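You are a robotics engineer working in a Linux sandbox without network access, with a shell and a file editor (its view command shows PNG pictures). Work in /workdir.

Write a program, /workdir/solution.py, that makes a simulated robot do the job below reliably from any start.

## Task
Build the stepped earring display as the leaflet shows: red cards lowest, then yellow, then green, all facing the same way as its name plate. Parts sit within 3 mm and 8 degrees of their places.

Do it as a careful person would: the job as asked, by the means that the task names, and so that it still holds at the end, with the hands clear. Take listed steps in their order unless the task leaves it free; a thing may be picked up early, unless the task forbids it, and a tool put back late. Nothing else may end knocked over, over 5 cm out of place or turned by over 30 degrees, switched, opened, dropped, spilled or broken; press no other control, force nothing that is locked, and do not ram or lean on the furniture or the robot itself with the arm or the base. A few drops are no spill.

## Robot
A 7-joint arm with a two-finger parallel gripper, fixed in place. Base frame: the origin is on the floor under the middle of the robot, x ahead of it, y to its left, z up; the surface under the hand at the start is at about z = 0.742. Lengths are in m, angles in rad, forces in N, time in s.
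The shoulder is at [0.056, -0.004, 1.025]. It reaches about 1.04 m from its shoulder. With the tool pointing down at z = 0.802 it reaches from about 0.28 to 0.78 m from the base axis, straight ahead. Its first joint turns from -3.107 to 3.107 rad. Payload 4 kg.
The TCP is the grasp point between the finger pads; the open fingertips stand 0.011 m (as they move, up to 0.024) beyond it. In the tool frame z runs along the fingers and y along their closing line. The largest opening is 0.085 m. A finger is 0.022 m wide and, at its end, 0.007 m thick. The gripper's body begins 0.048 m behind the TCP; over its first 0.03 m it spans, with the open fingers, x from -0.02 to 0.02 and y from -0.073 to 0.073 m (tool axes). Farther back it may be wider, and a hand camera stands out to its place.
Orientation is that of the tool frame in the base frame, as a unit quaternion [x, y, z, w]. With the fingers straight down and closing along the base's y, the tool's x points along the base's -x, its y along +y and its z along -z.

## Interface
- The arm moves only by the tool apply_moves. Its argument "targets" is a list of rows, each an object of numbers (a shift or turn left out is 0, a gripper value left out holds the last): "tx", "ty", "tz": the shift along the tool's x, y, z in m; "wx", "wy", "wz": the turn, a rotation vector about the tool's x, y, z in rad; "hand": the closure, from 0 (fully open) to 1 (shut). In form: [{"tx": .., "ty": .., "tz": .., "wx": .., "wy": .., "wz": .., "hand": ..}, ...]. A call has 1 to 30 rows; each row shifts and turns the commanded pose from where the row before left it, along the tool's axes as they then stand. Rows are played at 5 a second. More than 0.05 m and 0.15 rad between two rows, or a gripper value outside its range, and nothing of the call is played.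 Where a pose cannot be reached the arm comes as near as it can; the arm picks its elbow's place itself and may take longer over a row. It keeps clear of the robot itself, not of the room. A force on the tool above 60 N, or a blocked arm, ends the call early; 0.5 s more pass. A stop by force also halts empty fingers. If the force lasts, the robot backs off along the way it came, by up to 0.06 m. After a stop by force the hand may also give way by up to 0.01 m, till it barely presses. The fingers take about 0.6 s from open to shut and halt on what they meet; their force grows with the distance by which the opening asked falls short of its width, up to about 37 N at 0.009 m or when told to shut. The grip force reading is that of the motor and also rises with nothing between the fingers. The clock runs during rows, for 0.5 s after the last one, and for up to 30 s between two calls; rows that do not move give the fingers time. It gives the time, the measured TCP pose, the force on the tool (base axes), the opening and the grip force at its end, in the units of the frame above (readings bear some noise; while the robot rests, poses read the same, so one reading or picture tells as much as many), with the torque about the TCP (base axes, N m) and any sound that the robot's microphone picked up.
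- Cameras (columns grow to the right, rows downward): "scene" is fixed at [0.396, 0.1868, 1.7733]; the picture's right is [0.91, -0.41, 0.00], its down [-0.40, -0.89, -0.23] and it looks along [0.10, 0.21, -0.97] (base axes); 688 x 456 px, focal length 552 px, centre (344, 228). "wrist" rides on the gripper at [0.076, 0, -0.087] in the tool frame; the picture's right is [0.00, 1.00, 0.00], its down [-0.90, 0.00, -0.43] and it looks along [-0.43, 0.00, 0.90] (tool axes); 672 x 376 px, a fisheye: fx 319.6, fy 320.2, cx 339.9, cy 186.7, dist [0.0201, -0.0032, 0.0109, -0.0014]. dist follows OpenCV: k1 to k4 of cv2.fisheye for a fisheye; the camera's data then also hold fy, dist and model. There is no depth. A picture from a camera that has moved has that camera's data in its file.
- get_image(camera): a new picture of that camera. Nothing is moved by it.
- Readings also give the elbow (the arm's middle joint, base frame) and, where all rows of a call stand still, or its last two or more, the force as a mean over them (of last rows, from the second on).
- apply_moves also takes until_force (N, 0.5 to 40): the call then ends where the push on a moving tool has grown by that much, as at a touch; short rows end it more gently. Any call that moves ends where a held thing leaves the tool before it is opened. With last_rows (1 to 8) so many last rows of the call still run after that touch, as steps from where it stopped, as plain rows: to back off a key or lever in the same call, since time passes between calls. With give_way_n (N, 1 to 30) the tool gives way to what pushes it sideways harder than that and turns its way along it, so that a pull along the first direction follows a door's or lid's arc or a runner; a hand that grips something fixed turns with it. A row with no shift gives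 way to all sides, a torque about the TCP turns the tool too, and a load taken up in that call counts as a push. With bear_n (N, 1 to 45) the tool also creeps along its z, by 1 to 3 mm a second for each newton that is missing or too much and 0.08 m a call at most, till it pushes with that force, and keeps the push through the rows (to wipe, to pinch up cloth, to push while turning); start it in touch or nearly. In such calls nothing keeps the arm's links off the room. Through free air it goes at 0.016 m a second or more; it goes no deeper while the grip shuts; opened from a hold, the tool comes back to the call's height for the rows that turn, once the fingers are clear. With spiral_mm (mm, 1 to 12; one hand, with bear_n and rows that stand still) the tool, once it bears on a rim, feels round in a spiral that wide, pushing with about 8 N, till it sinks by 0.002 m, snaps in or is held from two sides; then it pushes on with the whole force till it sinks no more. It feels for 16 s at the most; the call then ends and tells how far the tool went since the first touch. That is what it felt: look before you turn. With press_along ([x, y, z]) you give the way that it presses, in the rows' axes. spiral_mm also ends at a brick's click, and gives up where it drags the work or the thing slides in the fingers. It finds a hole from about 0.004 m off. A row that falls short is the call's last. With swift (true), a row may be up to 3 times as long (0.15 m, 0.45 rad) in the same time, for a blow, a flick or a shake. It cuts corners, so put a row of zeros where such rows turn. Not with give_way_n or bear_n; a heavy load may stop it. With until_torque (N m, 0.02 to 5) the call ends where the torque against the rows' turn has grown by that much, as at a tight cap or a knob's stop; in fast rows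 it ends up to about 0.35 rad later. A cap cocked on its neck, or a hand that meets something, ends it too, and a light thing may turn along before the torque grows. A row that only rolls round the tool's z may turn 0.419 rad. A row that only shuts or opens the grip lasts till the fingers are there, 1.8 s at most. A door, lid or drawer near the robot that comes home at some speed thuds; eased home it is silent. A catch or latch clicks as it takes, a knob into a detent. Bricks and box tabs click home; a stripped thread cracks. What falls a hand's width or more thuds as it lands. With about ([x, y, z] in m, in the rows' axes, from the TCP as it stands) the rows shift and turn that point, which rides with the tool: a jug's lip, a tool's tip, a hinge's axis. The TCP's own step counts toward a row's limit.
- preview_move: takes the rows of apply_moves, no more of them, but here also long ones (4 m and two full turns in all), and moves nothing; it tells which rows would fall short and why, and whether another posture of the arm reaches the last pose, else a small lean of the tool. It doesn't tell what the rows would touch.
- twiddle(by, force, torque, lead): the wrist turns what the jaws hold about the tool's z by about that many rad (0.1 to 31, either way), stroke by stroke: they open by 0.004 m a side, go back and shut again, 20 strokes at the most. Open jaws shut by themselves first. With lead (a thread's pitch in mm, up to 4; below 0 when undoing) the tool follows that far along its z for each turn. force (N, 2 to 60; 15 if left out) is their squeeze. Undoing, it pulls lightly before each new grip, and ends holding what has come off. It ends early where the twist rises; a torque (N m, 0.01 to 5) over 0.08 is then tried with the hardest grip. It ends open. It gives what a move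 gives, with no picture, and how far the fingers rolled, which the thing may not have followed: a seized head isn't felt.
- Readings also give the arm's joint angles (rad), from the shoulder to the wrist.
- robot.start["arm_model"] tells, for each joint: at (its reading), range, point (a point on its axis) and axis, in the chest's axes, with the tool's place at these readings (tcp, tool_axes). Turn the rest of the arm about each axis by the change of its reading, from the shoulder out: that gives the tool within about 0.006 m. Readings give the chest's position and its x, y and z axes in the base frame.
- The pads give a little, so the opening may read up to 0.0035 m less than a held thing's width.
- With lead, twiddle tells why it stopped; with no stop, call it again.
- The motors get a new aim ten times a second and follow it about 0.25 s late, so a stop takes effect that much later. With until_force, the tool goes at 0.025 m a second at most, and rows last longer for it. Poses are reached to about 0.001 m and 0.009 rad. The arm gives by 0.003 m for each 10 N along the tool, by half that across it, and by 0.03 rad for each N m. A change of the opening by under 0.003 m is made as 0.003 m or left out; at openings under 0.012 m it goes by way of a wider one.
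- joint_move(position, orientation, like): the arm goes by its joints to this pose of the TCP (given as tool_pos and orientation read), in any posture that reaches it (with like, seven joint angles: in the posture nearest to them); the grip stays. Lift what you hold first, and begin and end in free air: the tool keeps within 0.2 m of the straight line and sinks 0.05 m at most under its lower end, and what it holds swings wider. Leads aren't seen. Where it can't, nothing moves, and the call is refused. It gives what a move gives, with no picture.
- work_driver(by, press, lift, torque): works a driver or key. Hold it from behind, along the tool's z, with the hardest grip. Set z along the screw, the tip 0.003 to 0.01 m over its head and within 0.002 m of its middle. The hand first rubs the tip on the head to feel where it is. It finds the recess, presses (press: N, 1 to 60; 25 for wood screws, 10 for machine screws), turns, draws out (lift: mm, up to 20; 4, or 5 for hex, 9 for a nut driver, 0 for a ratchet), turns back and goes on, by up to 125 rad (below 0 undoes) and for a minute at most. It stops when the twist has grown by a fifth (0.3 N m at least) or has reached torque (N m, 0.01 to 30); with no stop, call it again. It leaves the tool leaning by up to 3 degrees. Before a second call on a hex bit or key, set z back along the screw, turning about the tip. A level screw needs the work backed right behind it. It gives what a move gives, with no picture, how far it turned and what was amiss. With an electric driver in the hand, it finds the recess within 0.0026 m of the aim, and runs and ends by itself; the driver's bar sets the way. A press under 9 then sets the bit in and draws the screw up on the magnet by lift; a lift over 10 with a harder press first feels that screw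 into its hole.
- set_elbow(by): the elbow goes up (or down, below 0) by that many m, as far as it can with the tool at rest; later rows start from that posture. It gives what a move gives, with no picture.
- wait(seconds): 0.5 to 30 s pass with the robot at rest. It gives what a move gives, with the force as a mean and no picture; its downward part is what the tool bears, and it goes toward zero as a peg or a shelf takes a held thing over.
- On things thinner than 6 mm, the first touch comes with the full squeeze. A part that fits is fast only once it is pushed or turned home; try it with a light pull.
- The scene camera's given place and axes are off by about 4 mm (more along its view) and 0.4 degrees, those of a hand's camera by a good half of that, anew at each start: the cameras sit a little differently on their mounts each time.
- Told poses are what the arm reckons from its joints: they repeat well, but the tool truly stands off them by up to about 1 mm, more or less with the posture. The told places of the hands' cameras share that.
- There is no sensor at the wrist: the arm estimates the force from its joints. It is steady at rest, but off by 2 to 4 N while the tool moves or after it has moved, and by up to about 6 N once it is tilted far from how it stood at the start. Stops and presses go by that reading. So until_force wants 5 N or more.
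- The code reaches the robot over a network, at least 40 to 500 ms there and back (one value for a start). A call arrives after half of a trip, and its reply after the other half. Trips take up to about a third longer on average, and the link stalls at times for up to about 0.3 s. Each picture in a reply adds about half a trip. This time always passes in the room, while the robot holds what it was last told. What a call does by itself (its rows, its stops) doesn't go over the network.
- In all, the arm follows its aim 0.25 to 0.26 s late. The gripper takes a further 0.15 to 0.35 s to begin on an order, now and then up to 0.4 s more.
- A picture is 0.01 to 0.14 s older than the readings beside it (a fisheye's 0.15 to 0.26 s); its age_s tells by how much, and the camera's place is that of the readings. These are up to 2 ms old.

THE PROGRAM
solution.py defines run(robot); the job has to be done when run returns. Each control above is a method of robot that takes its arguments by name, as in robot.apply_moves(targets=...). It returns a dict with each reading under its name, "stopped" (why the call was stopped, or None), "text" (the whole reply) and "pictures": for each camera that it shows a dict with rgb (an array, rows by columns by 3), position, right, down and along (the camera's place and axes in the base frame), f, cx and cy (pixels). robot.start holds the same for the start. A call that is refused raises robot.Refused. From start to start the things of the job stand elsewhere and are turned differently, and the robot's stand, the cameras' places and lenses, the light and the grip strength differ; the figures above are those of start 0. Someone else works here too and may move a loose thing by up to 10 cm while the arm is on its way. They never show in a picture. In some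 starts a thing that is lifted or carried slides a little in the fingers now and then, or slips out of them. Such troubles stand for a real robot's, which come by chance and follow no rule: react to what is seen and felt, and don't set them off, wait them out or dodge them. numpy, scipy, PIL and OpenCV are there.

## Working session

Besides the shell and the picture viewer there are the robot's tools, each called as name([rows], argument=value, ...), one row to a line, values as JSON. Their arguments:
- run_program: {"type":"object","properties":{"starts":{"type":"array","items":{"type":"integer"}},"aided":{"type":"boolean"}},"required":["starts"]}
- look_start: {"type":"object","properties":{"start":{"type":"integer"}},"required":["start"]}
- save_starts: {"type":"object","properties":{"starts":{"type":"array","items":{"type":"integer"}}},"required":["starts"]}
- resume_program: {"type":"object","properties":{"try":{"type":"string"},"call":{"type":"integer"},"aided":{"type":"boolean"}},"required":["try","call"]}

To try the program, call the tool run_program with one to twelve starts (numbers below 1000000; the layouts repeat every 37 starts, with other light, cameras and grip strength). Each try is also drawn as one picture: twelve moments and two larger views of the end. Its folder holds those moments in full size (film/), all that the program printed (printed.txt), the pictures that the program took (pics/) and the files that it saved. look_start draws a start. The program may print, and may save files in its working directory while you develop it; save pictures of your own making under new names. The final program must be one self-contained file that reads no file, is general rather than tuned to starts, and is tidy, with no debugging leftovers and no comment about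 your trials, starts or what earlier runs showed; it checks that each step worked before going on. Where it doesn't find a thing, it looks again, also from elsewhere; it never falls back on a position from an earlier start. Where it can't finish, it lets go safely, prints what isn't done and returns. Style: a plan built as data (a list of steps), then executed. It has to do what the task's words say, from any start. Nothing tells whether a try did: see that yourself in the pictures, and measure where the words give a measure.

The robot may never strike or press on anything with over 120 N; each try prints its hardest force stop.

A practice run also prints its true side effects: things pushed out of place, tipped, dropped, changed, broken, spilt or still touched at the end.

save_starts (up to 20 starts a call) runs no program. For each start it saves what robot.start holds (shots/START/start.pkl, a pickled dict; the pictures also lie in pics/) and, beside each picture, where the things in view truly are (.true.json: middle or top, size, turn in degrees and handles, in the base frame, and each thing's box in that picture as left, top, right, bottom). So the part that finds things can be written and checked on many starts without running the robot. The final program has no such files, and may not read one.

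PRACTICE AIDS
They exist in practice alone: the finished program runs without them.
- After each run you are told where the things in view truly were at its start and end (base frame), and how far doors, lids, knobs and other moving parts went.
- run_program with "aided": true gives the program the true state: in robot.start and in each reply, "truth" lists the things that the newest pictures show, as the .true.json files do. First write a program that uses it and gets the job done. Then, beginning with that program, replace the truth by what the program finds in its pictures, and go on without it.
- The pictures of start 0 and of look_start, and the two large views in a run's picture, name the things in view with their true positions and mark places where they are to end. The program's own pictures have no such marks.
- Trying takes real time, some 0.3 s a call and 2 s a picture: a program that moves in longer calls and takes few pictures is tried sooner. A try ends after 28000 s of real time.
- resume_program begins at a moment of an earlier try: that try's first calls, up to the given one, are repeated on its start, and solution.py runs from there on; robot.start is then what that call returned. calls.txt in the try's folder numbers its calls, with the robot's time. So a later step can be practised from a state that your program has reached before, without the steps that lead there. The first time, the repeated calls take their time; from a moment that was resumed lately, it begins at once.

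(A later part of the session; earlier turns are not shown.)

```bash
cd /workdir && cat src/80_builder.py src/90_plan.py
```

```text
# ---------------------------------------------------------------- handling

TRAVEL = 0.165            # the empty hand crosses the table at this height
TOUCH = 8.0               # N
SEATING_TOUCH = 7.0
HOME = 0.004              # a part that stops lower than this over its seat is in
ATTEMPTS = 6
LONGEST_PULL = 0.043      # the display is never drawn farther than this

# The tries at seating a part: how far aside it is aimed along the seat's x and y, whether it is
# felt in by a spiral, and whether its place in the fingers is measured anew after a miss.
Trial = namedtuple("Trial", "x y spiral then_sound", defaults=(0, 0, False, False))
PIN_TRIALS = (Trial(), Trial(), Trial(spiral=True), Trial(spiral=True), Trial(spiral=True))
CARD_TRIALS = (Trial(), Trial(), Trial(x=0.0009), Trial(x=-0.0009), Trial(y=0.0006), Trial(y=-0.0006, then_sound=True),
               Trial(x=0.0018), Trial(x=-0.0018), Trial(spiral=True, then_sound=True), Trial(spiral=True))


def mm(values):  # DEBUG
    return np.round(np.asarray(values) * 1000, 1)  # DEBUG


def rel(T, S):  # DEBUG
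    return mm(np.concatenate(difference(inverse(S) @ T, np.eye(4))))  # DEBUG


class Builder:
    """Carries out the steps of the plan."""

    def __init__(self, robot):
        self.bench = Bench(robot)
        self.arm = self.bench.arm
        self.fitted = {}            # the parts of the display by their places

    def survey(self):
        self.bench.survey()
        print("mount", rel(self.bench.mount, np.eye(4)), "table %.4f" % self.bench.table, len(self.bench.loose))  # DEBUG

    # moving about

    def headroom(self, tool):
        """How far the tool has to rise from a pose to pass over things; a load is kept low."""
        bench = self.bench
        points = apply(tool, hand_skin(0.0))
        if not bench.held:
            return bench.table + TRAVEL - points[:, 2].min()
        points = np.vstack([points[::7], apply(tool @ bench.held.pose, skin(bench.held.kind))])
        floor = bench.table + np.where(np.minimum(bench.top.from_things(points), bench.top.from_holder(points)) < 0.01, 0.08, 0.02)
        for part in bench.others():
            top = apply(part.pose, skin(part.kind))[:, 2].max()
            level = np.column_stack([points[:, :2], np.full(len(points), part.middle[2])])
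            near = part.shape.solids[0].gap(apply(inverse(part.pose), level)) < 0.045
            floor[near] = np.maximum(floor[near], top)
        return float((floor + 0.018 - points[:, 2]).max())

    def travel(self, goal, **how):
        """Goes up, across and down to goal, or as near to it as the arm reaches."""
        arm = self.arm
        across = [arm.aim, *arm.arc(arm.aim, goal)]
        heights = np.array([T[2, 3] + max(0.0, self.headroom(T)) for T in across])
        heights = np.minimum(np.maximum.accumulate(heights), np.maximum.accumulate(heights[::-1])[::-1])
        across = [raised(T, z - T[2, 3]) for T, z in zip(across, ndimage.maximum_filter1d(heights, 3))]
        up, down = ([raised(T, height) for height in np.arange(0, high[2, 3] - T[2, 3] - 0.001, 0.035)]
                    for T, high in ((arm.aim, across[0]), (goal, across[-1])))
        over, down = ([arm.within_reach(T) for T in path] for path in (up[1:] + across, down[::-1]))
        if not (self.bench.held and down):
            arm.follow(over + down, rest=2, **how)
        elif arm.follow(over, **how) or arm.follow(down, step=0.01, rest=2, touch=12.0):
            raise Trouble("the part has met something on its way down")

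    def high_view(self, tool, target, **how):
        """A picture of a target from travelling height, with the tool turned as given."""
        over = pose(target, tool[:3, :3]) @ shift(x=-0.055, z=-0.09)
        self.travel(over @ shift(z=max(0.0, self.headroom(over)) / min(over[2, 2], -0.5)), **how)
        return self.bench.snap()

    def close_view(self, tool, **how):
        self.travel(tool, **how)
        return self.bench.snap()

    def rise(self):
        arm = self.arm
        heights = np.arange(0.01, self.bench.table + 0.26 - arm.aim[2, 3], 0.02)
        arm.follow([arm.within_reach(raised(arm.aim, height)) for height in heights], rest=1)
        if not self.bench.held:
            arm.set_opening(WIDEST)

    # the display

    def bearers(self, kind, place):
        """The posts or the rail on which a part is to sit."""
        family = {"rail": "post", "card": "rail"}.get(SHAPES[kind].family)
        return [part for part in self.bench.built if part.shape.family == family
                and abs(apply(inverse(self.bench.base.pose), part.middle)[1] - place[1]) < 0.01]

    def seat(self, kind, place):
        """The pose in which a part sits at its place, going by the parts that bear it."""
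        base, bearers = self.bench.base, self.bearers(kind, place)
        if not bearers:
            return base.pose @ shift(*place)
        if kind == "rail":
            ends = [post.middle for post in bearers]
        else:
            ends = apply(bearers[0].pose, [(-PIN_X, 0, 0), (PIN_X, 0, 0)])
        left, right = sorted(apply(inverse(base.pose), ends), key=lambda end: end[0])
        line_of_row = pose((*(left + right)[:2] / 2, place[2]), (0, 0, np.arctan2(*(right - left)[1::-1])))
        return base.pose @ line_of_row @ shift(x=place[0])

    def follow_display(self, views):
        """Measures where the display stands now."""
        bench = self.bench
        before = bench.base.pose
        fit(views, [bench.built], LEVEL, bench.loose)
        print("  display", rel(bench.base.pose, before), "%.2f" % agreement(views, bench.built, bench.loose))  # DEBUG
        if agreement(views[-1:], bench.built, bench.loose) < 0.35:
            carry(bench.built, before)
            raise Trouble("the display is not where it was")

    def follow_part(self, views, part):
        """Measures where a part stands now."""
        if part in self.bench.built:
            return self.follow_display(views)
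        others = self.bench.others(part)
        before = part.pose  # DEBUG
        fit(views, [[part]], SLIDING if part.slotted or len(views) == 1 else LEVEL, others)
        print("  part", views[-1].index, rel(part.pose, before), "%.2f" % agreement(views[-1:], [part], others))  # DEBUG
        if agreement(views[-1:], [part], others) < 0.3:
            raise Trouble(f"the {part.kind} is not where it was")

    def follow_held(self, view):
        """Measures how the part lies in the fingers, down which it may have slid.

        A card shows only edge-on; how far it has slid is found by touch.
        """
        held, part = self.bench.held, view.held
        if self.arm.opening < 0.0007:
            raise Dropped(f"the {held.kind} has slipped out of the fingers")
        if held.shape.family == "card":
            return
        before, scores = part.pose, []
        slides = np.arange(0, 0.012 if held.kind == "rail" else 0.045, 0.0007)
        for slide in slides:
            part.pose = raised(before, -slide)
            scores.append(agreement([view], [part]))
        print("  slide", mm(slides[np.argmax(scores)]), "%.2f %.2f" % (scores[0], max(scores)), end="")  # DEBUG
        part.pose = raised(before, -slides[np.argmax(scores)] * (max(scores) > max(scores[0] + 0.15, 0.2)))
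        fit([view], [[part]], IN_HAND, radius=3)
        print("  held", view.index, rel(part.pose, before), "%.2f" % agreement([view], [part]), mm(self.arm.opening), "SLID" * (distance(part.pose, before) > 0.001))  # DEBUG
        held.pose = inverse(view.tool) @ part.pose

    # taking a part

    def approach(self, part, grasp):
        """Brings the open fingers round a part. Gives its pose as the grasp sees it."""
        arm = self.arm
        hold, stance = inverse(grasp.origin) @ grasp.pick, inverse(part.pose) @ grasp.origin
        print(" take cost %.1f pitch %.0f lean %.1f %.1f" % (grasp.cost, np.degrees(np.arcsin(hold[2, 0])), np.degrees(tilt(grasp.origin)), np.degrees(tilt(grasp.seat))))  # DEBUG
        views = [self.high_view(grasp.pick, part.middle, opening=0.06)]
        self.follow_part(views, part)
        above = skin(part.kind)[:, 2].max() + 0.012 - apply(hold, hand_skin(0.0))[:, 2].min()
        views.append(self.close_view(part.pose @ stance @ shift(z=above) @ hold))
        self.follow_part(views, part)
        origin = part.pose @ stance
        arm.follow([arm.within_reach(origin @ shift(z=above) @ hold)], rest=2, opening=grasp.opening)
        if arm.follow([origin @ shift(z=0.02) @ hold, origin @ hold], step=0.005, touch=TOUCH):
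            raise Trouble(f"the fingers have met something beside the {part.kind}")
        return origin

    def reach_for(self, part, grasp):
        """Brings the open fingers round a fallen part, along their own direction."""
        self.travel(grasp.pick @ shift(z=-0.035), opening=grasp.opening)
        if self.arm.follow([grasp.pick @ shift(z=-0.025), grasp.pick], step=0.004, touch=TOUCH):
            self.arm.go(self.arm.aim @ shift(z=-0.03), step=0.01)
            raise Trouble(f"the fingers have met something beside the {part.kind}")
        return grasp.origin

    def grip(self, part, grasp):
        """Shuts the fingers on a part. Gives its pose in the tool's frame."""
        arm = self.arm
        origin = self.reach_for(part, grasp) if part in self.bench.lost else self.approach(part, grasp)
        arm.set_opening(0)
        print("  shut", mm(arm.opening), arm.reading["ft_force"])  # DEBUG
        if abs(arm.opening - part.shape.width) > min(0.004, 0.7 * part.shape.width):
            self.let_go(-arm.tool[:3, 2])
            raise Trouble(f"the fingers have missed the {part.kind}")
        return pose(apply(inverse(arm.tool), origin[:3, 3]) * [1, 0, 1], (inverse(grasp.pick) @ grasp.origin)[:3, :3])

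    def take(self, part, grasp):
        bench, arm = self.bench, self.arm
        bench.held = Part(part.kind, self.grip(part, grasp))
        (bench.lost if part in bench.lost else bench.loose).remove(part)
        across = grasp.pick[:3, 1]
        arm.shift_by(0.02 * unit(UP - 0.9 * across[2] * across), step=0.005, rest=2)
        self.follow_held(bench.snap())

    def let_go(self, axis):
        """Opens the fingers and draws them off along an axis."""
        arm = self.arm
        self.bench.lose_held()
        arm.set_opening(arm.opening + LET_GO)
        arm.follow([arm.within_reach(moved(arm.aim, height * axis)) for height in (0.02, 0.05)], step=0.01, rest=2)

    # a part that has fallen

    def set_down(self):
        """Puts the held part on a free spot of the table."""
        tool = plan_set_down(self.bench)
        print("  set down", mm(tool[:3, 3]), tool[2, :3], (tool @ self.bench.held.pose)[2, :3])  # DEBUG
        self.travel(raised(tool, 0.03))
        self.arm.go(raised(tool, -0.008), step=0.002, touch=5.0)
        print("  touched", mm(self.arm.tool[2, 3] - tool[2, 3]))  # DEBUG
        self.let_go(-tool[:3, 2])
        self.rise()

    def measure_at_edge(self, views, card):
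        """Measures a card that lies flat on the table, and the table's edge beside it."""
        top, others = self.bench.top, self.bench.others()
        half, normal = shift(z=CARD_HEIGHT / 2), card.pose[:3, 1] * np.sign(card.pose[2, 1])
        lying = moved(card.pose @ half, (self.bench.table + 0.0012 - card.middle[2]) * UP, np.cross(normal, UP))
        card.pose = lying @ inverse(half)
        fit(views, [[card]], LYING, others, radius=2)
        edge = Part("table edge", top.edge @ shift(x=BERTH))
        views = [view for view in views if top.inland(view.eye) > 0]
        fit(views, [[edge]], ACROSS, [card], radius=8)
        print("  edge", len(views), rel(edge.pose, top.edge @ shift(x=BERTH)), agreement(views, [edge], [card]))  # DEBUG
        if agreement(views, [edge], [card]) < 0.3:
            raise Trouble("the table's edge cannot be made out")
        top.edge = edge.pose @ shift(x=-BERTH)

    def slide(self, card, stroke, stalls):
        """Feels down to a lying card and slides it, the fingertips either on it or behind it."""
        arm, slide = self.arm, plan_slide(self.bench, card, stroke, stalls)
        self.travel(raised(slide.tool, card.skin[:, 2].max() - card.middle[2] + 0.012), opening=slide.opening)
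        touched = arm.go(raised(slide.tool, -0.008 if slide.opening else -0.006), step=0.0015, touch=5.0)
        print("  touched", touched, mm(self.arm.tool[2, 3] - slide.tool[2, 3]), arm.reading["ft_force"][2])  # DEBUG
        if touched:
            arm.shift_by((-0.002 if slide.opening else 0.0008) * UP, rest=1)
        print("  F", arm.reading["ft_force"][2])  # DEBUG
        start = arm.aim
        if touched or not slide.opening:
            arm.follow(swept(start, card, slide.stroke), step=0.005, touch=12.0 if slide.opening else TOUCH)
        print("  slid", mm(distance(arm.aim, start)), arm.reading["ft_force"], arm.reading["stopped"] or "")  # DEBUG
        card.pose = arm.aim @ inverse(start) @ card.pose
        arm.shift_by(0.012 * UP, step=0.003)
        self.rise()

    def band_is_outward(self, card, grasp):
        """Looks from below at the end of a card that stands out over the edge, face down."""
        self.travel(raised(grasp.pick @ shift(z=-0.04), -0.07), opening=0.0)
        view = self.bench.snap()
        print("  below", view.index, band_share([view], card, []))  # DEBUG
        return band_share([view], card, []) > 0.3

    def work_to_edge(self, card, views, seat, stalls):
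        """One step on a lying card's way to the table's edge, where it is taken."""
        top = self.bench.top
        along, inland, _ = apply(inverse(top.edge), card.middle)
        askew = abs(wrap(place_at_edge(top, 0, 0)[2] - place_of(card)[2]))
        if abs(along - BERTH) > 0.04 or inland > 0.09 or askew > 0.6:
            return self.slide(card, plan_stroke(self.bench, card, place_at_edge(top, BERTH, -0.025)), stalls)
        self.measure_at_edge(views, card)
        stroke = wrap(place_at_edge(top, along, OVERHANG) - place_of(card))
        print("  at edge", mm(0.03 - top.inland(card.middle)), mm(stroke))  # DEBUG
        if top.inland(card.middle) > CARD_HEIGHT / 2 - OVERHANG + 0.003 or askew > 0.1:
            return self.slide(card, stroke, stalls)
        grasp = plan_grasp(self.bench, card, seat)
        print("  grasp %.1f" % grasp.cost)  # DEBUG
        if grasp.cost == np.inf:
            raise Trouble("the hand cannot get at the table's edge")
        if card.pose[2, 1] < 0 or self.band_is_outward(card, grasp):
            return self.take(card, grasp)
        card.pose = turned_over(card)[2].pose
        self.rise()

    def recover(self, part, seat):
        """Works on a fallen part until it stands among the others or is held ready for its seat."""
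        bench, family = self.bench, part.shape.family
        self.rise()
        trail = []
        while len(trail) < 16:
            print("RESCUE", part.kind, self.arm.reading["t"])  # DEBUG
            views = bench.seek(part)
            stalls = sum(np.abs(part.skin - earlier).max() < 0.008 for earlier in trail)
            trail.append(part.skin)
            if family != "card" and tilt(part.pose) < 0.15 and part.pose[2, 3] < bench.table + 0.005:
                bench.lost.remove(part)
                bench.loose.append(Part(part.kind, raised(levelled(part.pose), bench.table - part.pose[2, 3])))
                return fit_standing(views, bench.loose[-1], bench.others(bench.loose[-1]))
            direct, sideways = plan_grasp(bench, part, seat), plan_side_grasp(bench, part)
            print("  direct %.1f side %.1f" % (direct.cost, sideways.cost))  # DEBUG
            if (direct.cost < np.inf and direct.pick[2, 2] < -0.4
                    and crowding(bench, direct.pick, direct.opening, bench.others()) < BLOCKED):
                self.take(part, direct)
            elif sideways.cost < 2 * BLOCKED:
                self.take(part, sideways)
                self.set_down()
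                part = bench.lost[-1]
            elif family == "card" and stalls < 4:
                self.work_to_edge(part, views, seat, stalls)
            else:
                break
            if bench.held:
                return
        raise Trouble(f"the fallen {part.kind} cannot be picked up")

    # seating it

    def height_over(self, seat):
        arm = self.arm  # DEBUG
        print("  down", rel(arm.tool @ self.bench.held.pose, seat), arm.reading["ft_force"], arm.reading["moment"])  # DEBUG
        return (inverse(seat) @ self.arm.tool @ self.bench.held.pose)[2, 3]

    def press_home(self, seat, spiral):
        """Lowers the held part into its seat until it touches. Tells how high over it that is."""
        arm, held = self.arm, self.bench.held
        axis, depth = seat[:3, 2], held.shape.depth
        home = pose(arm.tool[:3, 3] + difference(seat, arm.tool @ held.pose)[0], arm.aim[:3, :3])
        heights = [depth + 0.007, depth + 0.005, *np.arange(depth + 0.0035, -0.008, -0.0012)]
        arm.follow([moved(home, height * axis) for height in heights], step=0.004, touch=SEATING_TOUCH)
        height = self.height_over(seat)
        if spiral and HOME < height < depth + HOME:
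            arm.feel_in(-axis)
            height = self.height_over(seat)
        return height

    def sound(self, seat):
        """Sets the held card on the rail in front of its slot, to find how far it has slid."""
        arm, held = self.arm, self.bench.held
        start = arm.aim
        beside = moved(start, -0.006 * seat[:3, 1])
        if arm.follow([beside, raised(beside, -0.03)], step=0.002, touch=TOUCH):
            slide = (arm.tool @ held.pose)[2, 3] - seat[2, 3] - SLOT_DEPTH
            print("  SLID by touch", mm(slide))  # DEBUG
            held.pose, start = held.pose @ shift(z=-slide), raised(start, slide)
        arm.follow([raised(arm.aim, 0.01), arm.within_reach(start)], step=0.005, rest=2)

    def put(self, kind, place):
        bench, arm, held = self.bench, self.arm, self.bench.held
        seat, is_card = self.seat(kind, place), held.shape.family == "card"
        option = best_option(bench, held.shape, seat, inverse(held.pose), (LET_GO,), bench.others())
        if option.tool is None:
            raise Trouble(f"the seat of the {kind} is out of reach")
        stance = inverse(seat) @ option.frame
        hover = stance @ shift(z=held.shape.depth + (0.016 if is_card else 0.01))
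        view = self.high_view(option.tool, seat[:3, 3])
        self.follow_held(view)
        self.follow_display([view])
        self.travel(self.seat(kind, place) @ hover @ inverse(held.pose))
        for trial in CARD_TRIALS if is_card else PIN_TRIALS:
            view = bench.snap()
            self.follow_held(view)
            self.follow_display([view])
            if is_card:
                fit([view], [self.bearers(kind, place)], IN_SEAT, bench.others(), radius=2)
            seat = self.seat(kind, place)
            height = self.press_home(seat @ shift(trial.x, trial.y) @ stance, trial.spiral)
            if height < HOME:
                return self.let_go((seat @ stance)[:3, 2])
            arm.follow([arm.within_reach(seat @ hover @ shift(z=z) @ inverse(held.pose)) for z in (-0.008, 0.008, 0)],
                       step=0.005, rest=2)
            if is_card and (trial.then_sound or height > SLOT_DEPTH + 0.003):
                self.sound(seat)
        raise Trouble(f"the {kind} does not go into its seat")

    def confirm(self, kind, place, views):
        """Whether a part of this kind is in its seat; if so it joins the display."""
        bench = self.bench
        fit(views, [bench.built], LEVEL, bench.loose)
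        part = Part(kind, self.seat(kind, place), slotted=SHAPES[kind].family == "card")
        if part.slotted:
            fit(views, [self.bearers(kind, place)], IN_SEAT, [part, *bench.others()], radius=2)
            part.pose = self.seat(kind, place)
            fit_in_slot(views, part, bench.others())
        else:
            fit(views, [[part]], IN_SEAT, bench.others(), radius=3)
        nominal = bench.base.pose @ shift(*place)  # DEBUG
        print(" PLACED", views[-1].index, rel(part.pose @ shift(z=part.shape.height / 2), nominal @ shift(z=part.shape.height / 2)), "%.2f %.2f" % (agreement(views, [part], bench.others()), agreement(views[-1:], [part], bench.others())))  # DEBUG
        if agreement(views, [part], bench.others()) < 0.35:
            return False
        bench.built.append(part)
        bench.forget_found()
        self.fitted[place] = part
        return True

    def fetch(self, kind, seat, fallen_first):
        """Takes a part for a seat. Of the rails it is the one nearest to the base, to make room there."""
        bench = self.bench
        if bench.strays(kind) and (fallen_first or not any(part.kind == kind for part in bench.loose)):
            self.recover(bench.strays(kind)[-1], seat)
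        if not bench.held:
            plans = [(part, plan_grasp(bench, part, seat)) for part in bench.loose if part.kind == kind]
            plans = [(part, grasp) for part, grasp in plans if grasp.cost < np.inf]
            if not plans:
                raise Trouble(f"no {kind} is found within reach")
            self.take(*min(plans, key=lambda plan: plan[1].cost + 150 * bench.base.gap([plan[0].middle]) * (kind == "rail")))

    def fit_part(self, kind, place):
        bench = self.bench
        print(kind, np.array(place), self.arm.reading["t"])  # DEBUG
        if len(self.bearers(kind, place)) < {"post": 0, "rail": 2 * (place[2] > BOARD), "card": 1}[SHAPES[kind].family]:
            raise Trouble("what it sits on is missing")
        for attempt in range(ATTEMPTS):
            try:
                if attempt:
                    self.rise()
                    views = bench.look_again(attempt)
                    if not bench.held and self.confirm(kind, place, views):
                        return
                    bench.take_stock(views)
                if bench.held and attempt % 3 == 2:
                    self.set_down()
                if not bench.held:
                    self.fetch(kind, self.seat(kind, place), fallen_first=attempt < ATTEMPTS - 2)
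                self.put(kind, place)
                seat = self.seat(kind, place)
                aside = -0.055 * np.sign(seat[:3, 1] @ self.arm.outward(seat[:3, 3])) * (SHAPES[kind].family == "card")
                views = [bench.snap(), self.high_view(self.arm.aim, apply(seat, (0, aside, 0)), opening=0.06)]
                if self.confirm(kind, place, views):
                    return
            except Dropped as trouble:
                print("TROUBLE", trouble)
                bench.lose_held()
            except Trouble as trouble:
                print("TROUBLE", trouble)
        raise Trouble("FAILED")

    def draw_nearer(self):
        """Where the far row is at the end of the arm's reach, pulls the display closer by its rail."""
        bench, arm = self.bench, self.arm
        corners = apply(bench.base.pose, list(itertools.product((-SLOT_PITCH, SLOT_PITCH), (-ROW_PITCH, ROW_PITCH), [0.14])))
        short = max(np.linalg.norm(arm.wrist(tool_pose(corner, 0))) for corner in corners) + 0.015 - arm.span
        cards = [part for part in bench.loose if part.slotted]
        rail = bench.built[-1]
        if short < 0.008 or rail.kind != "rail" or not cards:
            return
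        way = unit(np.median([card.pose[:3, 1] for card in cards], axis=0))
        way = unit(-np.sign(way @ arm.outward(rail.middle)) * way + 0.08 * unit((rail.middle - cards[0].middle) * [1, 1, 0]))
        outline = apply(bench.base.pose, skin("base"))
        room = min(part.gap(outline + 0.04 * way) for part in bench.loose if not part.slotted) + 0.025
        pull = min(1.2 * short, LONGEST_PULL, room) * way
        print("pull", mm(short), mm(room), mm(pull))  # DEBUG
        self.grip(rail, plan_grasp(bench, rail, moved(rail.pose, pull)))
        start = arm.tool
        arm.shift_by(pull, step=0.004, touch=15.0)
        print("pulled", mm(difference(arm.tool, start)[0]), arm.reading["ft_force"], arm.reading["stopped"])  # DEBUG
        arm.shift_by(-0.0012 * way, rest=1)
        carry(bench.built, moved(bench.base.pose, difference(arm.tool, start)[0] * [1, 1, 0]))
        self.let_go(UP)
        views = [bench.snap(), self.high_view(arm.aim, bench.base.middle, opening=0.06)]
        self.follow_display(views)
        fit(views, [[rail]], IN_SEAT, bench.others(), radius=2)

    def straighten(self):
        """Sets upright the cards that lean in their slots."""
        bench = self.bench
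        for _ in range(3):
            self.rise()
            views = bench.look(bench.frame_at(bench.base.middle), CLOSE_UP)
            bench.find_display(views)
            fit(views, [[part] for part in bench.built if part.kind == "rail"], IN_SEAT, bench.built, radius=2)
            leaning = []
            for place, card in self.fitted.items():
                if card.slotted:
                    card.pose = self.seat(card.kind, place)
                    fit_in_slot(views, card, bench.others(card))
                    leaning += [(place, card)] * (tilt(card.pose) > 0.04)
                print("CHECK", card.kind, rel(card.pose @ shift(z=card.shape.height / 2), bench.base.pose @ shift(*place) @ shift(z=card.shape.height / 2)), "%.2f" % agreement(views, [card], bench.others(card)))  # DEBUG
            print("RESCUE leaning", len(leaning))  # DEBUG
            if not leaning:
                return
            for place, card in leaning:
                card.pose = self.seat(card.kind, place)
                grasp = plan_grasp(bench, card, card.pose, pivot=CARD_HEIGHT - 0.009)
                self.approach(card, grasp)
                self.arm.set_opening(card.shape.width + 0.0018 + 0.018 * tilt(grasp.origin))
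                print("  caged", mm(self.arm.opening), self.arm.reading["ft_force"])  # DEBUG
                self.let_go(grasp.origin[:3, 2])
        raise Trouble("some cards keep leaning")


# ---------------------------------------------------------------- the plan

Step = namedtuple("Step", "name action arguments")


def fitting(kind, where, x, row, z):
    """The step that fits one part; rows are counted from the name plate: 0, 1, 2."""
    return Step(f"fit the {where} {kind}", Builder.fit_part, (kind, (x, (row - 1) * ROW_PITCH, BOARD + z)))


PLAN = [
    Step("find the parts", Builder.survey, ()),
    *[fitting(kind, where, x, row, 0)
      for kind, row in (("tall post", 2), ("short post", 1))
      for where, x in (("left", -PIN_X), ("right", PIN_X))],
    fitting("rail", "front", 0, 0, 0),
    Step("draw the display within easy reach", Builder.draw_nearer, ()),
    fitting("rail", "middle", 0, 1, RISE),
    fitting("rail", "back", 0, 2, 2 * RISE),
    *[fitting(kind, where, x, row, row * RISE + SLOT_FLOOR)
      for kind, row in (("green card", 2), ("yellow card", 1), ("red card", 0))
      for where, x in (("left", -SLOT_PITCH), ("middle", 0), ("right", SLOT_PITCH))],
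    Step("set the cards upright", Builder.straighten, ()),
]


def run(robot):
    builder = Builder(robot)
    for step in PLAN:
        try:
            step.action(builder, *step.arguments)
        except Trouble as trouble:
            print("NOT DONE", step.name, trouble)
            if builder.bench.held:
                return
```

```bash
cd /workdir && cat src/50_arm.py src/60_bench.py src/70_grasp.py
```

```text
# ---------------------------------------------------------------- the arm

def tool_pose(point, camera_side, lean=(0, 0, 0)):
    """Fingers down with the camera toward the heading camera_side, then turned by lean."""
    return moved(pose(point, (0, 0, camera_side)) @ turn(x=np.pi), spin=lean)


class Arm:
    """Moves the tool to poses given in the robot's frame."""

    def __init__(self, robot):
        self.robot, self.reading = robot, robot.start
        self.aim = self.tool
        model = robot.start["arm_model"]
        joints = np.array(model["point"])
        self.shoulder = np.array([*joints[0, :2], joints[1, 2]]) + robot.start["chest position"]
        self.upper, self.fore, self.hand = np.linalg.norm(np.diff([*joints[1::2], model["tcp"]], axis=0), axis=1)
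        self.span = self.upper + self.fore - 0.004

    @property
    def tool(self):
        return pose(self.reading["tool_pos"], Rotation.from_quat(self.reading["orientation"]).as_matrix())

    @property
    def opening(self):
        return self.reading["opening"]

    def bearing(self, point):
        return float(np.arctan2(point[1] - self.shoulder[1], point[0] - self.shoulder[0]))

    def outward(self, point):
        return unit((point - self.shoulder) * [1, 1, 0])

    def wrist(self, T):
        """The wrist's centre as seen from the shoulder."""
        return T[:3, 3] - self.hand * T[:3, 2] - self.shoulder

    def posture(self, T):
        """The joint angles for a tool pose with the elbow up, or None where it is out of reach."""
        wrist = self.wrist(T)
        length = np.linalg.norm(wrist)
        if not 0.26 < length <= self.span:
            return None
        side = unit(np.cross(UP, wrist))
        lift = np.arccos((self.upper ** 2 + length ** 2 - self.fore ** 2) / (2 * self.upper * length))
        upper = np.cos(lift) * unit(wrist) + np.sin(lift) * np.cross(unit(wrist), side)
        fore = unit(wrist - self.upper * upper)
        hinge = unit(np.cross(fore, T[:3, 2]))
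        return np.array([np.arctan2(wrist[1], wrist[0]), np.arctan2(np.cross(UP, upper) @ side, upper[2]), 0,
                         np.arccos(upper @ fore), np.arctan2(np.cross(hinge, side) @ fore, hinge @ side),
                         np.arccos(fore @ T[:3, 2]), np.arctan2(hinge @ T[:3, 0], -hinge @ T[:3, 1])])

    def strain(self, T):
        """0 for an easy pose, more near the arm's limits, infinite beyond them."""
        q = self.posture(T)
        if q is None or q[1] < 0.2 or abs(q[4]) > 2.2 or not 0.25 < q[5] < 2.0 or abs(q[6]) > 2.8:
            return np.inf
        return 4 * max(0.0, 0.5 - q[3]) + 4 * max(0.0, 0.6 - q[5]) + 2 * np.maximum(np.abs(q[4::2]) - (1.7, 2.3), 0).sum()

    def within_reach(self, T):
        """The pose, shifted toward or away from the robot where the arm would be stretched or folded."""
        wrist = self.wrist(T)
        elbow = self.upper * np.array([np.sin(0.22), np.cos(0.22)])
        nearest = elbow[0] + np.sqrt(max(self.fore ** 2 - (elbow[1] - wrist[2]) ** 2, 0.03))
        farthest = np.sqrt(max((self.span - 0.0005) ** 2 - wrist[2] ** 2, 0.2))
        radius = np.hypot(*wrist[:2])
        return moved(T, (np.clip(radius, nearest, farthest) - radius) * unit(wrist * [1, 1, 0]))

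    def arc(self, start, goal):
        """Poses from start to goal round the robot, rolling the way that the wrist allows."""
        def polar(T):
            bearing = self.bearing(T[:3, 3])
            lean = unit(np.cross(-UP, T[:3, 2])) * np.arccos(np.clip(-T[2, 2], -1, 1))
            roll = wrap(heading(moved(T, spin=-lean)) - bearing)
            radius = np.hypot(*(T[:2, 3] - self.shoulder[:2]))
            return np.array([bearing, radius, T[2, 3], roll, *apply(turn(z=-bearing), lean)])

        a, b = polar(start), polar(goal)
        count = int(max(distance(start, goal) / 0.03, np.abs(b - a).max() / 0.11)) + 1
        path = []
        for bearing, radius, z, roll, *lean in np.linspace(a, b, count + 1)[1:]:
            around = pose((*self.shoulder[:2], 0), (0, 0, bearing))
            path.append(around @ tool_pose((radius, 0, z), roll, lean))
        return path

    def play(self, rows, **options):
        """One call of apply_moves. Tells whether it was stopped."""
        self.reading = self.robot.apply_moves(targets=rows, **options)
        if self.reading["stopped"]:
            self.aim = self.tool
            if "left the tool" in self.reading["stopped"]:
                raise Dropped("the part has slipped out of the fingers")
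        return bool(self.reading["stopped"])

    def follow(self, path, step=0.04, rest=0, opening=None, touch=None):
        """Plays a list of poses. Tells whether it ended at a touch."""
        rows, at = [], self.aim
        for goal in path:
            by, spin = difference(goal, at)
            count = int(max(np.linalg.norm(by) / step, np.linalg.norm(spin) / 0.145)) + 1
            for _ in range(count):
                values = np.concatenate([by @ at[:3, :3], spin @ at[:3, :3]]) / count
                rows.append(dict(zip(("tx", "ty", "tz", "wx", "wy", "wz"), map(float, values))))
                at = moved(at, by / count, spin / count)
        rows += [{"tx": 0.0} for _ in range(rest)]
        if opening is not None:
            rows[0]["hand"] = float(np.clip(1 - opening / WIDEST, 0, 1))
        options = {} if touch is None else {"until_force": touch}
        for first in range(0, len(rows), 30):
            if self.play(rows[first:first + 30], **options):
                if touch is None:
                    raise Trouble(f"the arm was stopped ({self.reading['stopped']})")
                return True
        miss, twist = difference(self.tool, at)
        if np.linalg.norm(miss) > 0.012 or np.linalg.norm(twist) > 0.05:
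            self.aim = self.tool
            raise Trouble("the arm fell short of its goal")
        self.aim = moved(at, miss / 2, twist * (np.linalg.norm(twist) > 0.012))
        return False

    def go(self, goal, **how):
        return self.follow([goal], **how)

    def shift_by(self, by, **how):
        return self.go(moved(self.aim, by), **how)

    def set_opening(self, opening):
        self.follow([], rest=3, opening=opening)

    def feel_in(self, direction):
        """Bears on a rim and feels round in a spiral until the held part sinks in."""
        self.play([{"tx": 0.0}] * 3, bear_n=8, spiral_mm=4, press_along=(direction @ self.tool[:3, :3]).tolist())
        print("  SPIRAL", self.reading["stopped"], self.reading.get("the tool went since the first touch"))  # DEBUG
        self.aim = self.tool

    def unfold(self, goal):
        """Goes to a pose in free air by the joints, ending with the elbow up."""
        self.reading = self.robot.joint_move(
            position=goal[:3, 3].tolist(), orientation=Rotation.from_matrix(goal[:3, :3]).as_quat().tolist(),
            like=self.posture(goal).tolist())
        self.aim = self.tool


# ---------------------------------------------------------------- looking round

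TABLE = 0.742             # about; the true height is measured

# Camera place, point looked at and roll of the hand. Places are counted from the base on the
# table: to the right, away from the robot and up.
GLANCE = (((-0.1, -0.05, 0.37), (-0.12, 0, 0), 0.8), ((0, 0, 0.37), (0, 0, 0), 0.0),
          ((0.1, -0.05, 0.37), (0.12, 0, 0), -0.8))
PLATE_SIGHTS = (((0.06, -0.27, 0.27), (0, -0.08, 0), -1.6), ((-0.06, -0.27, 0.27), (0, -0.08, 0), 1.6))
CLOSE_UP = (((0.1, -0.12, 0.31), (0.02, 0, 0.04), -1.2), ((0, -0.02, 0.32), (0, 0, 0.04), 0.0),
            ((-0.1, -0.12, 0.31), (-0.02, 0, 0.04), 1.2))
AROUND = (((0.16, 0, 0.3), (0, 0, 0), -1.2), ((0.02, -0.17, 0.3), (0, 0, 0), -1.2), ((0, 0.06, 0.3), (0, 0, 0), 0.0),
          ((-0.04, -0.03, 0.3), (0, 0, 0), 0.8), ((-0.16, 0, 0.3), (0, 0, 0), 1.2))
OVERVIEW = (((0.26, -0.32, 0.28), (0.24, -0.10, 0), -2.2), ((0.25, -0.08, 0.36), (0.27, -0.06, 0), -1.2),
            ((0.12, -0.10, 0.33), (0.02, -0.08, 0), -1.6), ((0.00, 0.00, 0.36), (0.00, -0.08, 0), 0.0),
            ((-0.12, -0.10, 0.33), (-0.02, -0.08, 0), 1.6), ((-0.25, -0.14, 0.34), (-0.27, -0.08, 0), 1.2),
            ((-0.30, -0.40, 0.27), (-0.26, -0.14, 0), 1.9), ((-0.12, -0.30, 0.26), (-0.14, -0.10, 0), 2.4))


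class Bench:
    """What stands on the table, and the looking that keeps this up to date."""

    def __init__(self, robot):
        self.robot, self.arm = robot, Arm(robot)
        self.mount = np.eye(4)
        self.camera = inverse(self.arm.tool) @ View(robot.start["pictures"]["wrist"], self.mount).told
        self.table = TABLE
        self.built, self.loose = [], []     # the display so far, its base first; the other parts
        self.lost = []                      # parts that have gone astray, as they were last known
        self.top = None
        self.held = None                    # the part in the fingers, in the tool's frame

    def snap(self):
        picture = self.robot.get_image(camera="wrist")["pictures"]["wrist"]
        held = self.held and Part(self.held.kind, self.arm.tool @ self.held.pose)
        return View(picture, self.mount, self.arm.tool, self.arm.opening, held)

    def frame_at(self, point):
        """Axes on the table under a point: x to the robot's right, y away from it."""
        return pose((*point[:2], self.table), (0, 0, self.arm.bearing(point) - np.pi / 2))

    def viewpoint(self, eye, target, roll):
        """A tool pose in reach that shows target, clear of the fingers, from about eye."""
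        for ease in np.linspace(0, 1, 21):
            sight = unit(target - eye)
            lean = unit(np.cross(-UP, sight)) * np.arccos(-sight[2])
            T = tool_pose(eye, self.arm.bearing(eye) + roll * (1 - ease / 2), lean)
            T = T @ turn(y=0.25) @ shift(*-self.camera[:3, 3])
            if self.arm.strain(T) < 1:
                return T
            eye = eye + 0.02 * self.arm.outward(eye) * np.sign(0.55 - np.linalg.norm(self.arm.wrist(T)))
        raise Trouble("a place cannot be looked at")

    def look(self, frame, sights):
        """Pictures from high above the table, one for each row of eye, target and roll."""
        views = []
        for eye, target, roll in sights:
            goal = self.viewpoint(apply(frame, eye), apply(frame, target), roll)
            self.arm.follow([self.arm.within_reach(T) for T in self.arm.arc(self.arm.aim, goal)], rest=2)
            views.append(self.snap())
        return views

    @property
    def base(self):
        return self.built[0]

    def others(self, *parts):
        return [part for part in self.built + self.loose if part not in parts]

    def find_base(self):
        """Looks for the base, first where the scene camera points and then to both sides."""
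        scene = self.robot.start["pictures"]["scene"]
        eye, along = np.array(scene["position"]), np.array(scene["along"])
        ahead = 0.55 * self.arm.outward(eye + along * (TABLE - eye[2]) / along[2])
        frames = [self.frame_at(self.arm.shoulder + apply(turn(z=swing), ahead)) for swing in (0, -0.7, 0.7, -1.4)]
        self.arm.unfold(self.viewpoint(*apply(frames[0], GLANCE[0][:2]), GLANCE[0][2]))
        for frame in frames:
            views = self.look(frame, GLANCE)
            for guess in Chart(views, frame[:3, 3], 0.4).guesses("base", 2):
                base = Part("base", guess)
                fit(views, [[base]], FLOATING, radius=8, calibrate=True)
                if is_there(views, base, []):
                    return base, views
                for view in views:
                    view.pose = view.told
        raise Trouble("the base is not found")

    def survey(self):
        """Finds every part, and with them the table's height and how the camera sits on the hand."""
        base, views = self.find_base()
        self.mount, self.table = inverse(views[0].told) @ views[0].pose, base.pose[2, 3]
        frame = self.frame_at(base.middle)
        views += self.look(frame, OVERVIEW)
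        fit(views, [[base]], FLOATING, calibrate=True)
        self.built, self.table = [base], base.pose[2, 3]
        self.loose = self.chart(views).search("rail", 6, self.built)
        fit(views, [[part] for part in self.others()], FLOATING, radius=2, calibrate=True)
        self.mount, self.table = inverse(views[0].told) @ views[0].pose, base.pose[2, 3]
        self.take_stock(views)
        self.top = Tabletop(self.chart(views), self.others(), pose((*self.arm.shoulder[:2], self.table), frame[:3, :3]))
        self.face_base(views)

    def missing(self, kind):
        """How many parts of a kind are not accounted for."""
        return KIT[kind] - [part.kind for part in [*self.others(), self.held] if part].count(kind)

    def strays(self, kind):
        return [part for part in self.lost if part.kind == kind][:max(0, self.missing(kind))]

    def forget_found(self):
        self.lost = [part for kind in KIT for part in self.strays(kind)]

    def lose_held(self):
        """The held part has left the fingers; it counts as lost until it is seen again."""
        if self.held:
            self.lost.append(Part(self.held.kind, self.arm.tool @ self.held.pose))
        self.held = None

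    def take_stock(self, views):
        """Checks that the standing parts are still there and searches for others that stand."""
        for part in list(self.loose):
            if part.slotted:
                fit_in_slot(views, part, self.others(part))
            fit_standing(views, part, self.others(part))
            if not is_there(views, part, self.others(part)):
                self.loose.remove(part)
                self.lost.append(Part(part.kind, part.pose))
        chart = self.chart(views)
        for family, count in (("rail", 6), ("post", 10), ("card", 18), ("rail", 12), ("post", 20), ("card", 45)):
            if any(SHAPES[kind].family == family and self.missing(kind) > 0 for kind in KIT):
                for part in chart.search(family, count, self.others()):
                    if self.missing(part.kind) > 0:
                        self.loose.append(part)
        self.forget_found()
        print("  stock", len(self.loose), "RESCUE missing" * any(map(self.missing, KIT)), [kind for kind in KIT if self.missing(kind)])  # DEBUG

    def seek(self, part):
        """Finds a lost part, first round its last place and then farther off. Gives the pictures of it."""
        for aside in ((0, 0, 0), (0.04, -0.04, 0), (0, -0.2, 0), (0.22, -0.05, 0), (-0.22, -0.05, 0), (0.25, -0.25, 0)):
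            frame = self.frame_at(apply(self.frame_at(part.middle), aside))
            frame = frame @ shift(y=np.clip(self.top.from_things([frame[:3, 3]])[0] - 0.07, -0.15, 0))
            if self.top.inland(frame[:3, 3]) < -0.06:
                continue
            views = self.look(frame, AROUND)
            found = find_fallen(views, part, frame[:3, 3], self.top, self.others())
            if found is not None:
                print("  found", views[-1].index, rel(found @ shift(z=part.shape.height / 2), part.pose @ shift(z=part.shape.height / 2)))  # DEBUG
                part.pose = found
                if part.shape.family == "post":
                    part.pose = found @ turn(z=np.arctan2(found[2, 1], found[2, 0]))
                return views
        raise Trouble(f"a fallen {part.kind} is not found")

    def find_display(self, views):
        """Finds the display again, also where it has been moved."""
        here = self.base.pose

        def found_near(guess):
            carry(self.built, guess @ turn(z=np.pi * (guess[:3, 0] @ here[:3, 0] < 0)))
            fit(views, [self.built], LEVEL, radius=8)
            return agreement(views, self.built) > 0.45

        if not found_near(here) and not any(map(found_near, Chart(views, here[:3, 3], 0.3).guesses("base", 5))):
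            carry(self.built, here)
            raise Trouble("the display is not found")

    def look_again(self, attempt):
        """Looks the whole table over, from other places at each attempt."""
        aside = turn(z=2.4 * attempt) @ shift(x=0.03) @ turn(z=-2.4 * attempt)
        views = self.look(self.frame_at(self.base.middle) @ aside, OVERVIEW)
        self.find_display(views)
        return views

    def chart(self, views):
        return Chart(views, apply(self.frame_at(self.base.middle), (0, -0.08, 0)), 0.5)

    def face_base(self, views):
        """Turns the base's frame so that its front is the side with the name plate.

        Only the near side shows; where that is plain wood, the plate is on the far one.
        """
        near, far = sorted((self.base.pose @ turn(z=angle) for angle in (0, np.pi)),
                           key=lambda T: -T[:3, 1] @ self.arm.outward(T[:3, 3]))
        contrast = plate_contrast(views, near)
        if contrast < 1.5:
            contrast = plate_contrast(self.look(self.frame_at(self.base.middle), PLATE_SIGHTS), near) or contrast
        print("plate", plate_contrast(views, near), contrast)  # DEBUG
        if not contrast:
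            raise Trouble("the sides of the base cannot be seen")
        self.base.pose = near if contrast > 1.27 else far


# ---------------------------------------------------------------- choosing a grasp

LET_GO = 0.014            # how much the jaws open to leave a part
BLOCKED = 3.0             # the cost of a pose from which on the hand may touch something

# pick, put: the tool's poses; origin, seat: the part's poses that go with them
Grasp = namedtuple("Grasp", "cost opening pick origin put seat")
Option = namedtuple("Option", "cost tool frame opening")

# sides: turns about z that the hand may take; symmetry: how many of them leave the part the same;
# offsets: grip places along x; spare: how much wider than the part the jaws may come down
Handling = namedtuple("Handling", "sides symmetry offsets spare")
HANDLING = {"post": Handling(1, 24, (0,), (0.022, 0.01)),
            "rail": Handling(1, 2, (0, -0.025, 0.025, -0.05, 0.05), (0.016, 0.009, 0.005)),
            "card": Handling(2, 1, (0,), (0.026, 0.01))}


def holds(shape):
    """Ways to hold a part: the tool's pose in the part's frame, and how awkward that is."""
    handling = HANDLING[shape.family]
    tips = {"post": [max(0.006, shape.height - 0.03)], "rail": [0.0035, 0.0085], "card": [shape.height - 0.0175]}
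    for side, offset, (rank, lowest), pitch in itertools.product(
            range(handling.sides), handling.offsets, enumerate(tips[shape.family]), np.linspace(-0.72, 0.72, 13)):
        height = lowest + 0.008 * np.cos(pitch) + 0.011 * abs(np.sin(pitch))
        hold = tool_pose((offset, 0, height), side * np.pi) @ turn(y=pitch) @ shift(z=0.008 - fingertip(shape.width))
        yield hold, abs(pitch) + 2 * pitch ** 2 + 16 * abs(offset) + 3 * rank


def side_holds(shape):
    """Ways to hold a fallen part from any side, the fingers pointing at its middle."""
    offsets = {"post": (0, shape.height / 5, -shape.height / 5), "card": (0, 0.014, -0.014), "rail": (0,)}
    for side, offset, pitch in itertools.product(
            range(HANDLING[shape.family].sides), offsets[shape.family], np.arange(-11, 13) * np.pi / 12):
        sine, cosine = max(abs(np.sin(pitch)), 0.01), max(abs(np.cos(pitch)), 0.01)
        if shape.family == "card":
            beyond, cost = 0.015 - min(0.022 / sine, (0.03 - offset * np.sign(np.cos(pitch))) / cosine), 0
        elif sine > 0.8:
            beyond, cost = (0.009 - 0.011 * cosine) / sine, 0.5 * abs(wrap(pitch - 1.05)) + (not 0 < pitch < 1.4)
        else:
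            beyond, cost = 0.012 - shape.height / 2 * cosine, 1 + (abs(pitch) > 1.4)
        hold = tool_pose((0, 0, shape.height / 2 + offset), side * np.pi) @ turn(y=pitch)
        yield hold @ shift(z=beyond - fingertip(shape.width)), cost + 25 * abs(offset)


def crowding(bench, tool, opening, others):
    """0 where the hand stands well clear of everything, BLOCKED and more where it touches something."""
    points, top = apply(tool, hand_skin(opening)), bench.top
    points = points[points[:, 2] < max(bench.table + 0.25, tool[2, 3])]
    heights = points[:, 2] - bench.table
    low = points[heights < max(0.16, heights.min() + 0.02)]
    gap = min((part.gap(low) for part in others if part.gap([tool[:3, 3]]) < 0.25), default=1.0)
    ground = np.minimum(np.maximum(heights, -top.inland(points)), np.maximum(heights - BOARD, top.from_holder(points)))
    things = top.from_things(points) + 0.07 * (heights > 0.125)
    return (BLOCKED * ramp(gap, 0.012, 0) ** 2 + 2000 * max(0.0, 0.001 - min(gap, ground.min()))
            + 60 * max(0.0, 0.015 - things.min()))


def awkwardness(bench, tool, opening):
    strain = bench.arm.strain(tool)
    return strain if strain == np.inf else strain + crowding(bench, tool, opening, bench.others())


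def best_option(bench, shape, frame, hold, spares, others, pivot=None):
    """The easiest way to have the hand at a part in this pose, leaning the part where the arm is short."""
    options = [Option(np.inf, None, None, None)]
    count = HANDLING[shape.family].symmetry
    for turned in (frame @ turn(z=2 * np.pi * k / count) for k in range(count)):
        toward_robot = np.sign(turned[:3, 1] @ bench.arm.outward(frame[:3, 3]))
        for lean in np.arange(0, 0.01 if shape.family == "post" else 0.26, 0.0125):
            leaning = leant(turned, toward_robot * lean, pivot or shape.depth / 2)
            tool = leaning @ hold
            cost = max(bench.arm.strain(tool), bench.arm.strain(leaning @ shift(z=0.017) @ hold)) + 40 * lean
            if cost < np.inf:
                for rank, spare in enumerate(spares):
                    opening = shape.width + spare
                    extra = 0.4 * rank + crowding(bench, tool, opening, others)
                    options.append(Option(cost + extra, tool, leaning, opening))
                    if extra < 0.4 * (rank + 1):
                        break
                break
    return min(options, key=lambda option: option.cost)


def plan_grasp(bench, part, seat, pivot=None):
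    """The hold that is easiest both where the part stands and at its seat."""
    best, others = Grasp(np.inf, *[None] * 5), bench.others(part)
    for hold, cost in sorted(holds(part.shape), key=lambda pair: pair[1]):
        if cost >= best.cost:
            break
        pick = best_option(bench, part.shape, part.pose, hold, HANDLING[part.shape.family].spare, others, pivot)
        if cost + pick.cost < best.cost:
            put = best_option(bench, part.shape, seat, hold, (LET_GO,), others, pivot)
            if cost + pick.cost + put.cost < best.cost:
                best = Grasp(cost + pick.cost + put.cost, pick.opening, pick.tool, pick.frame, put.tool, put.frame)
    return best


def plan_side_grasp(bench, part):
    """The easiest way to pick up a fallen part, whether or not it could be seated so."""
    grasps = []
    for (hold, cost), spare in itertools.product(side_holds(part.shape), (0.016, 0.007)):
        opening, tool = part.shape.width + spare, part.pose @ hold
        cost += awkwardness(bench, tool, opening) + 0.5 * (1 + tool[2, 2]) + 0.4 * (spare < 0.01)
        grasps.append(Grasp(cost if tool[2, 2] < -0.5 else np.inf, opening, tool, part.pose, None, None))
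    return min(grasps, key=lambda grasp: grasp.cost)


def plan_set_down(bench):
    """A tool pose that has the held part on a free spot: standing where the hand allows, else about to lie."""
    def resting(spot, tool):
        return pose(spot - apply(pose(rotation=tool[:3, :3]) @ held.pose, skin(held.kind))[:, 2].min() * UP, tool[:3, :3])

    held, top, arm = bench.held, bench.top, bench.arm
    spots = top.grid[::20, ::20][top.top[::20, ::20]]
    room = np.min([top.from_things(spots), top.from_holder(spots), top.inland(spots) - 0.02,
                   [min(part.gap([spot]) for part in bench.others()) for spot in spots]], axis=0)
    detour = np.linalg.norm(spots - arm.tool[:3, 3], axis=1) + 2 * abs(np.linalg.norm(spots - arm.shoulder, axis=1) - 0.6)
    spots = spots[np.argsort(0.05 * detour - np.minimum(room, 0.08))[:8]]
    headings = np.arange(12) * np.pi / 6
    if held.shape.family == "card":
        face_up = turn(x=0.7 * np.sign(held.pose[1, 1]))
        stances = [[tool_pose((0, 0, 0), angle) @ face_up for angle in headings]]
    else:
        stances = [[turn(z=angle) @ inverse(held.pose) for angle in headings],
                   [tool_pose((0, 0, 0), angle) for angle in headings]]
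    options = [(BLOCKED * rank + 0.05 * place + awkwardness(bench, resting(spot, tool), held.shape.width + LET_GO),
                resting(spot, tool))
               for rank, tools in enumerate(stances) for tool in tools for place, spot in enumerate(spots)]
    return min(options, key=lambda option: option[0])[1]
```

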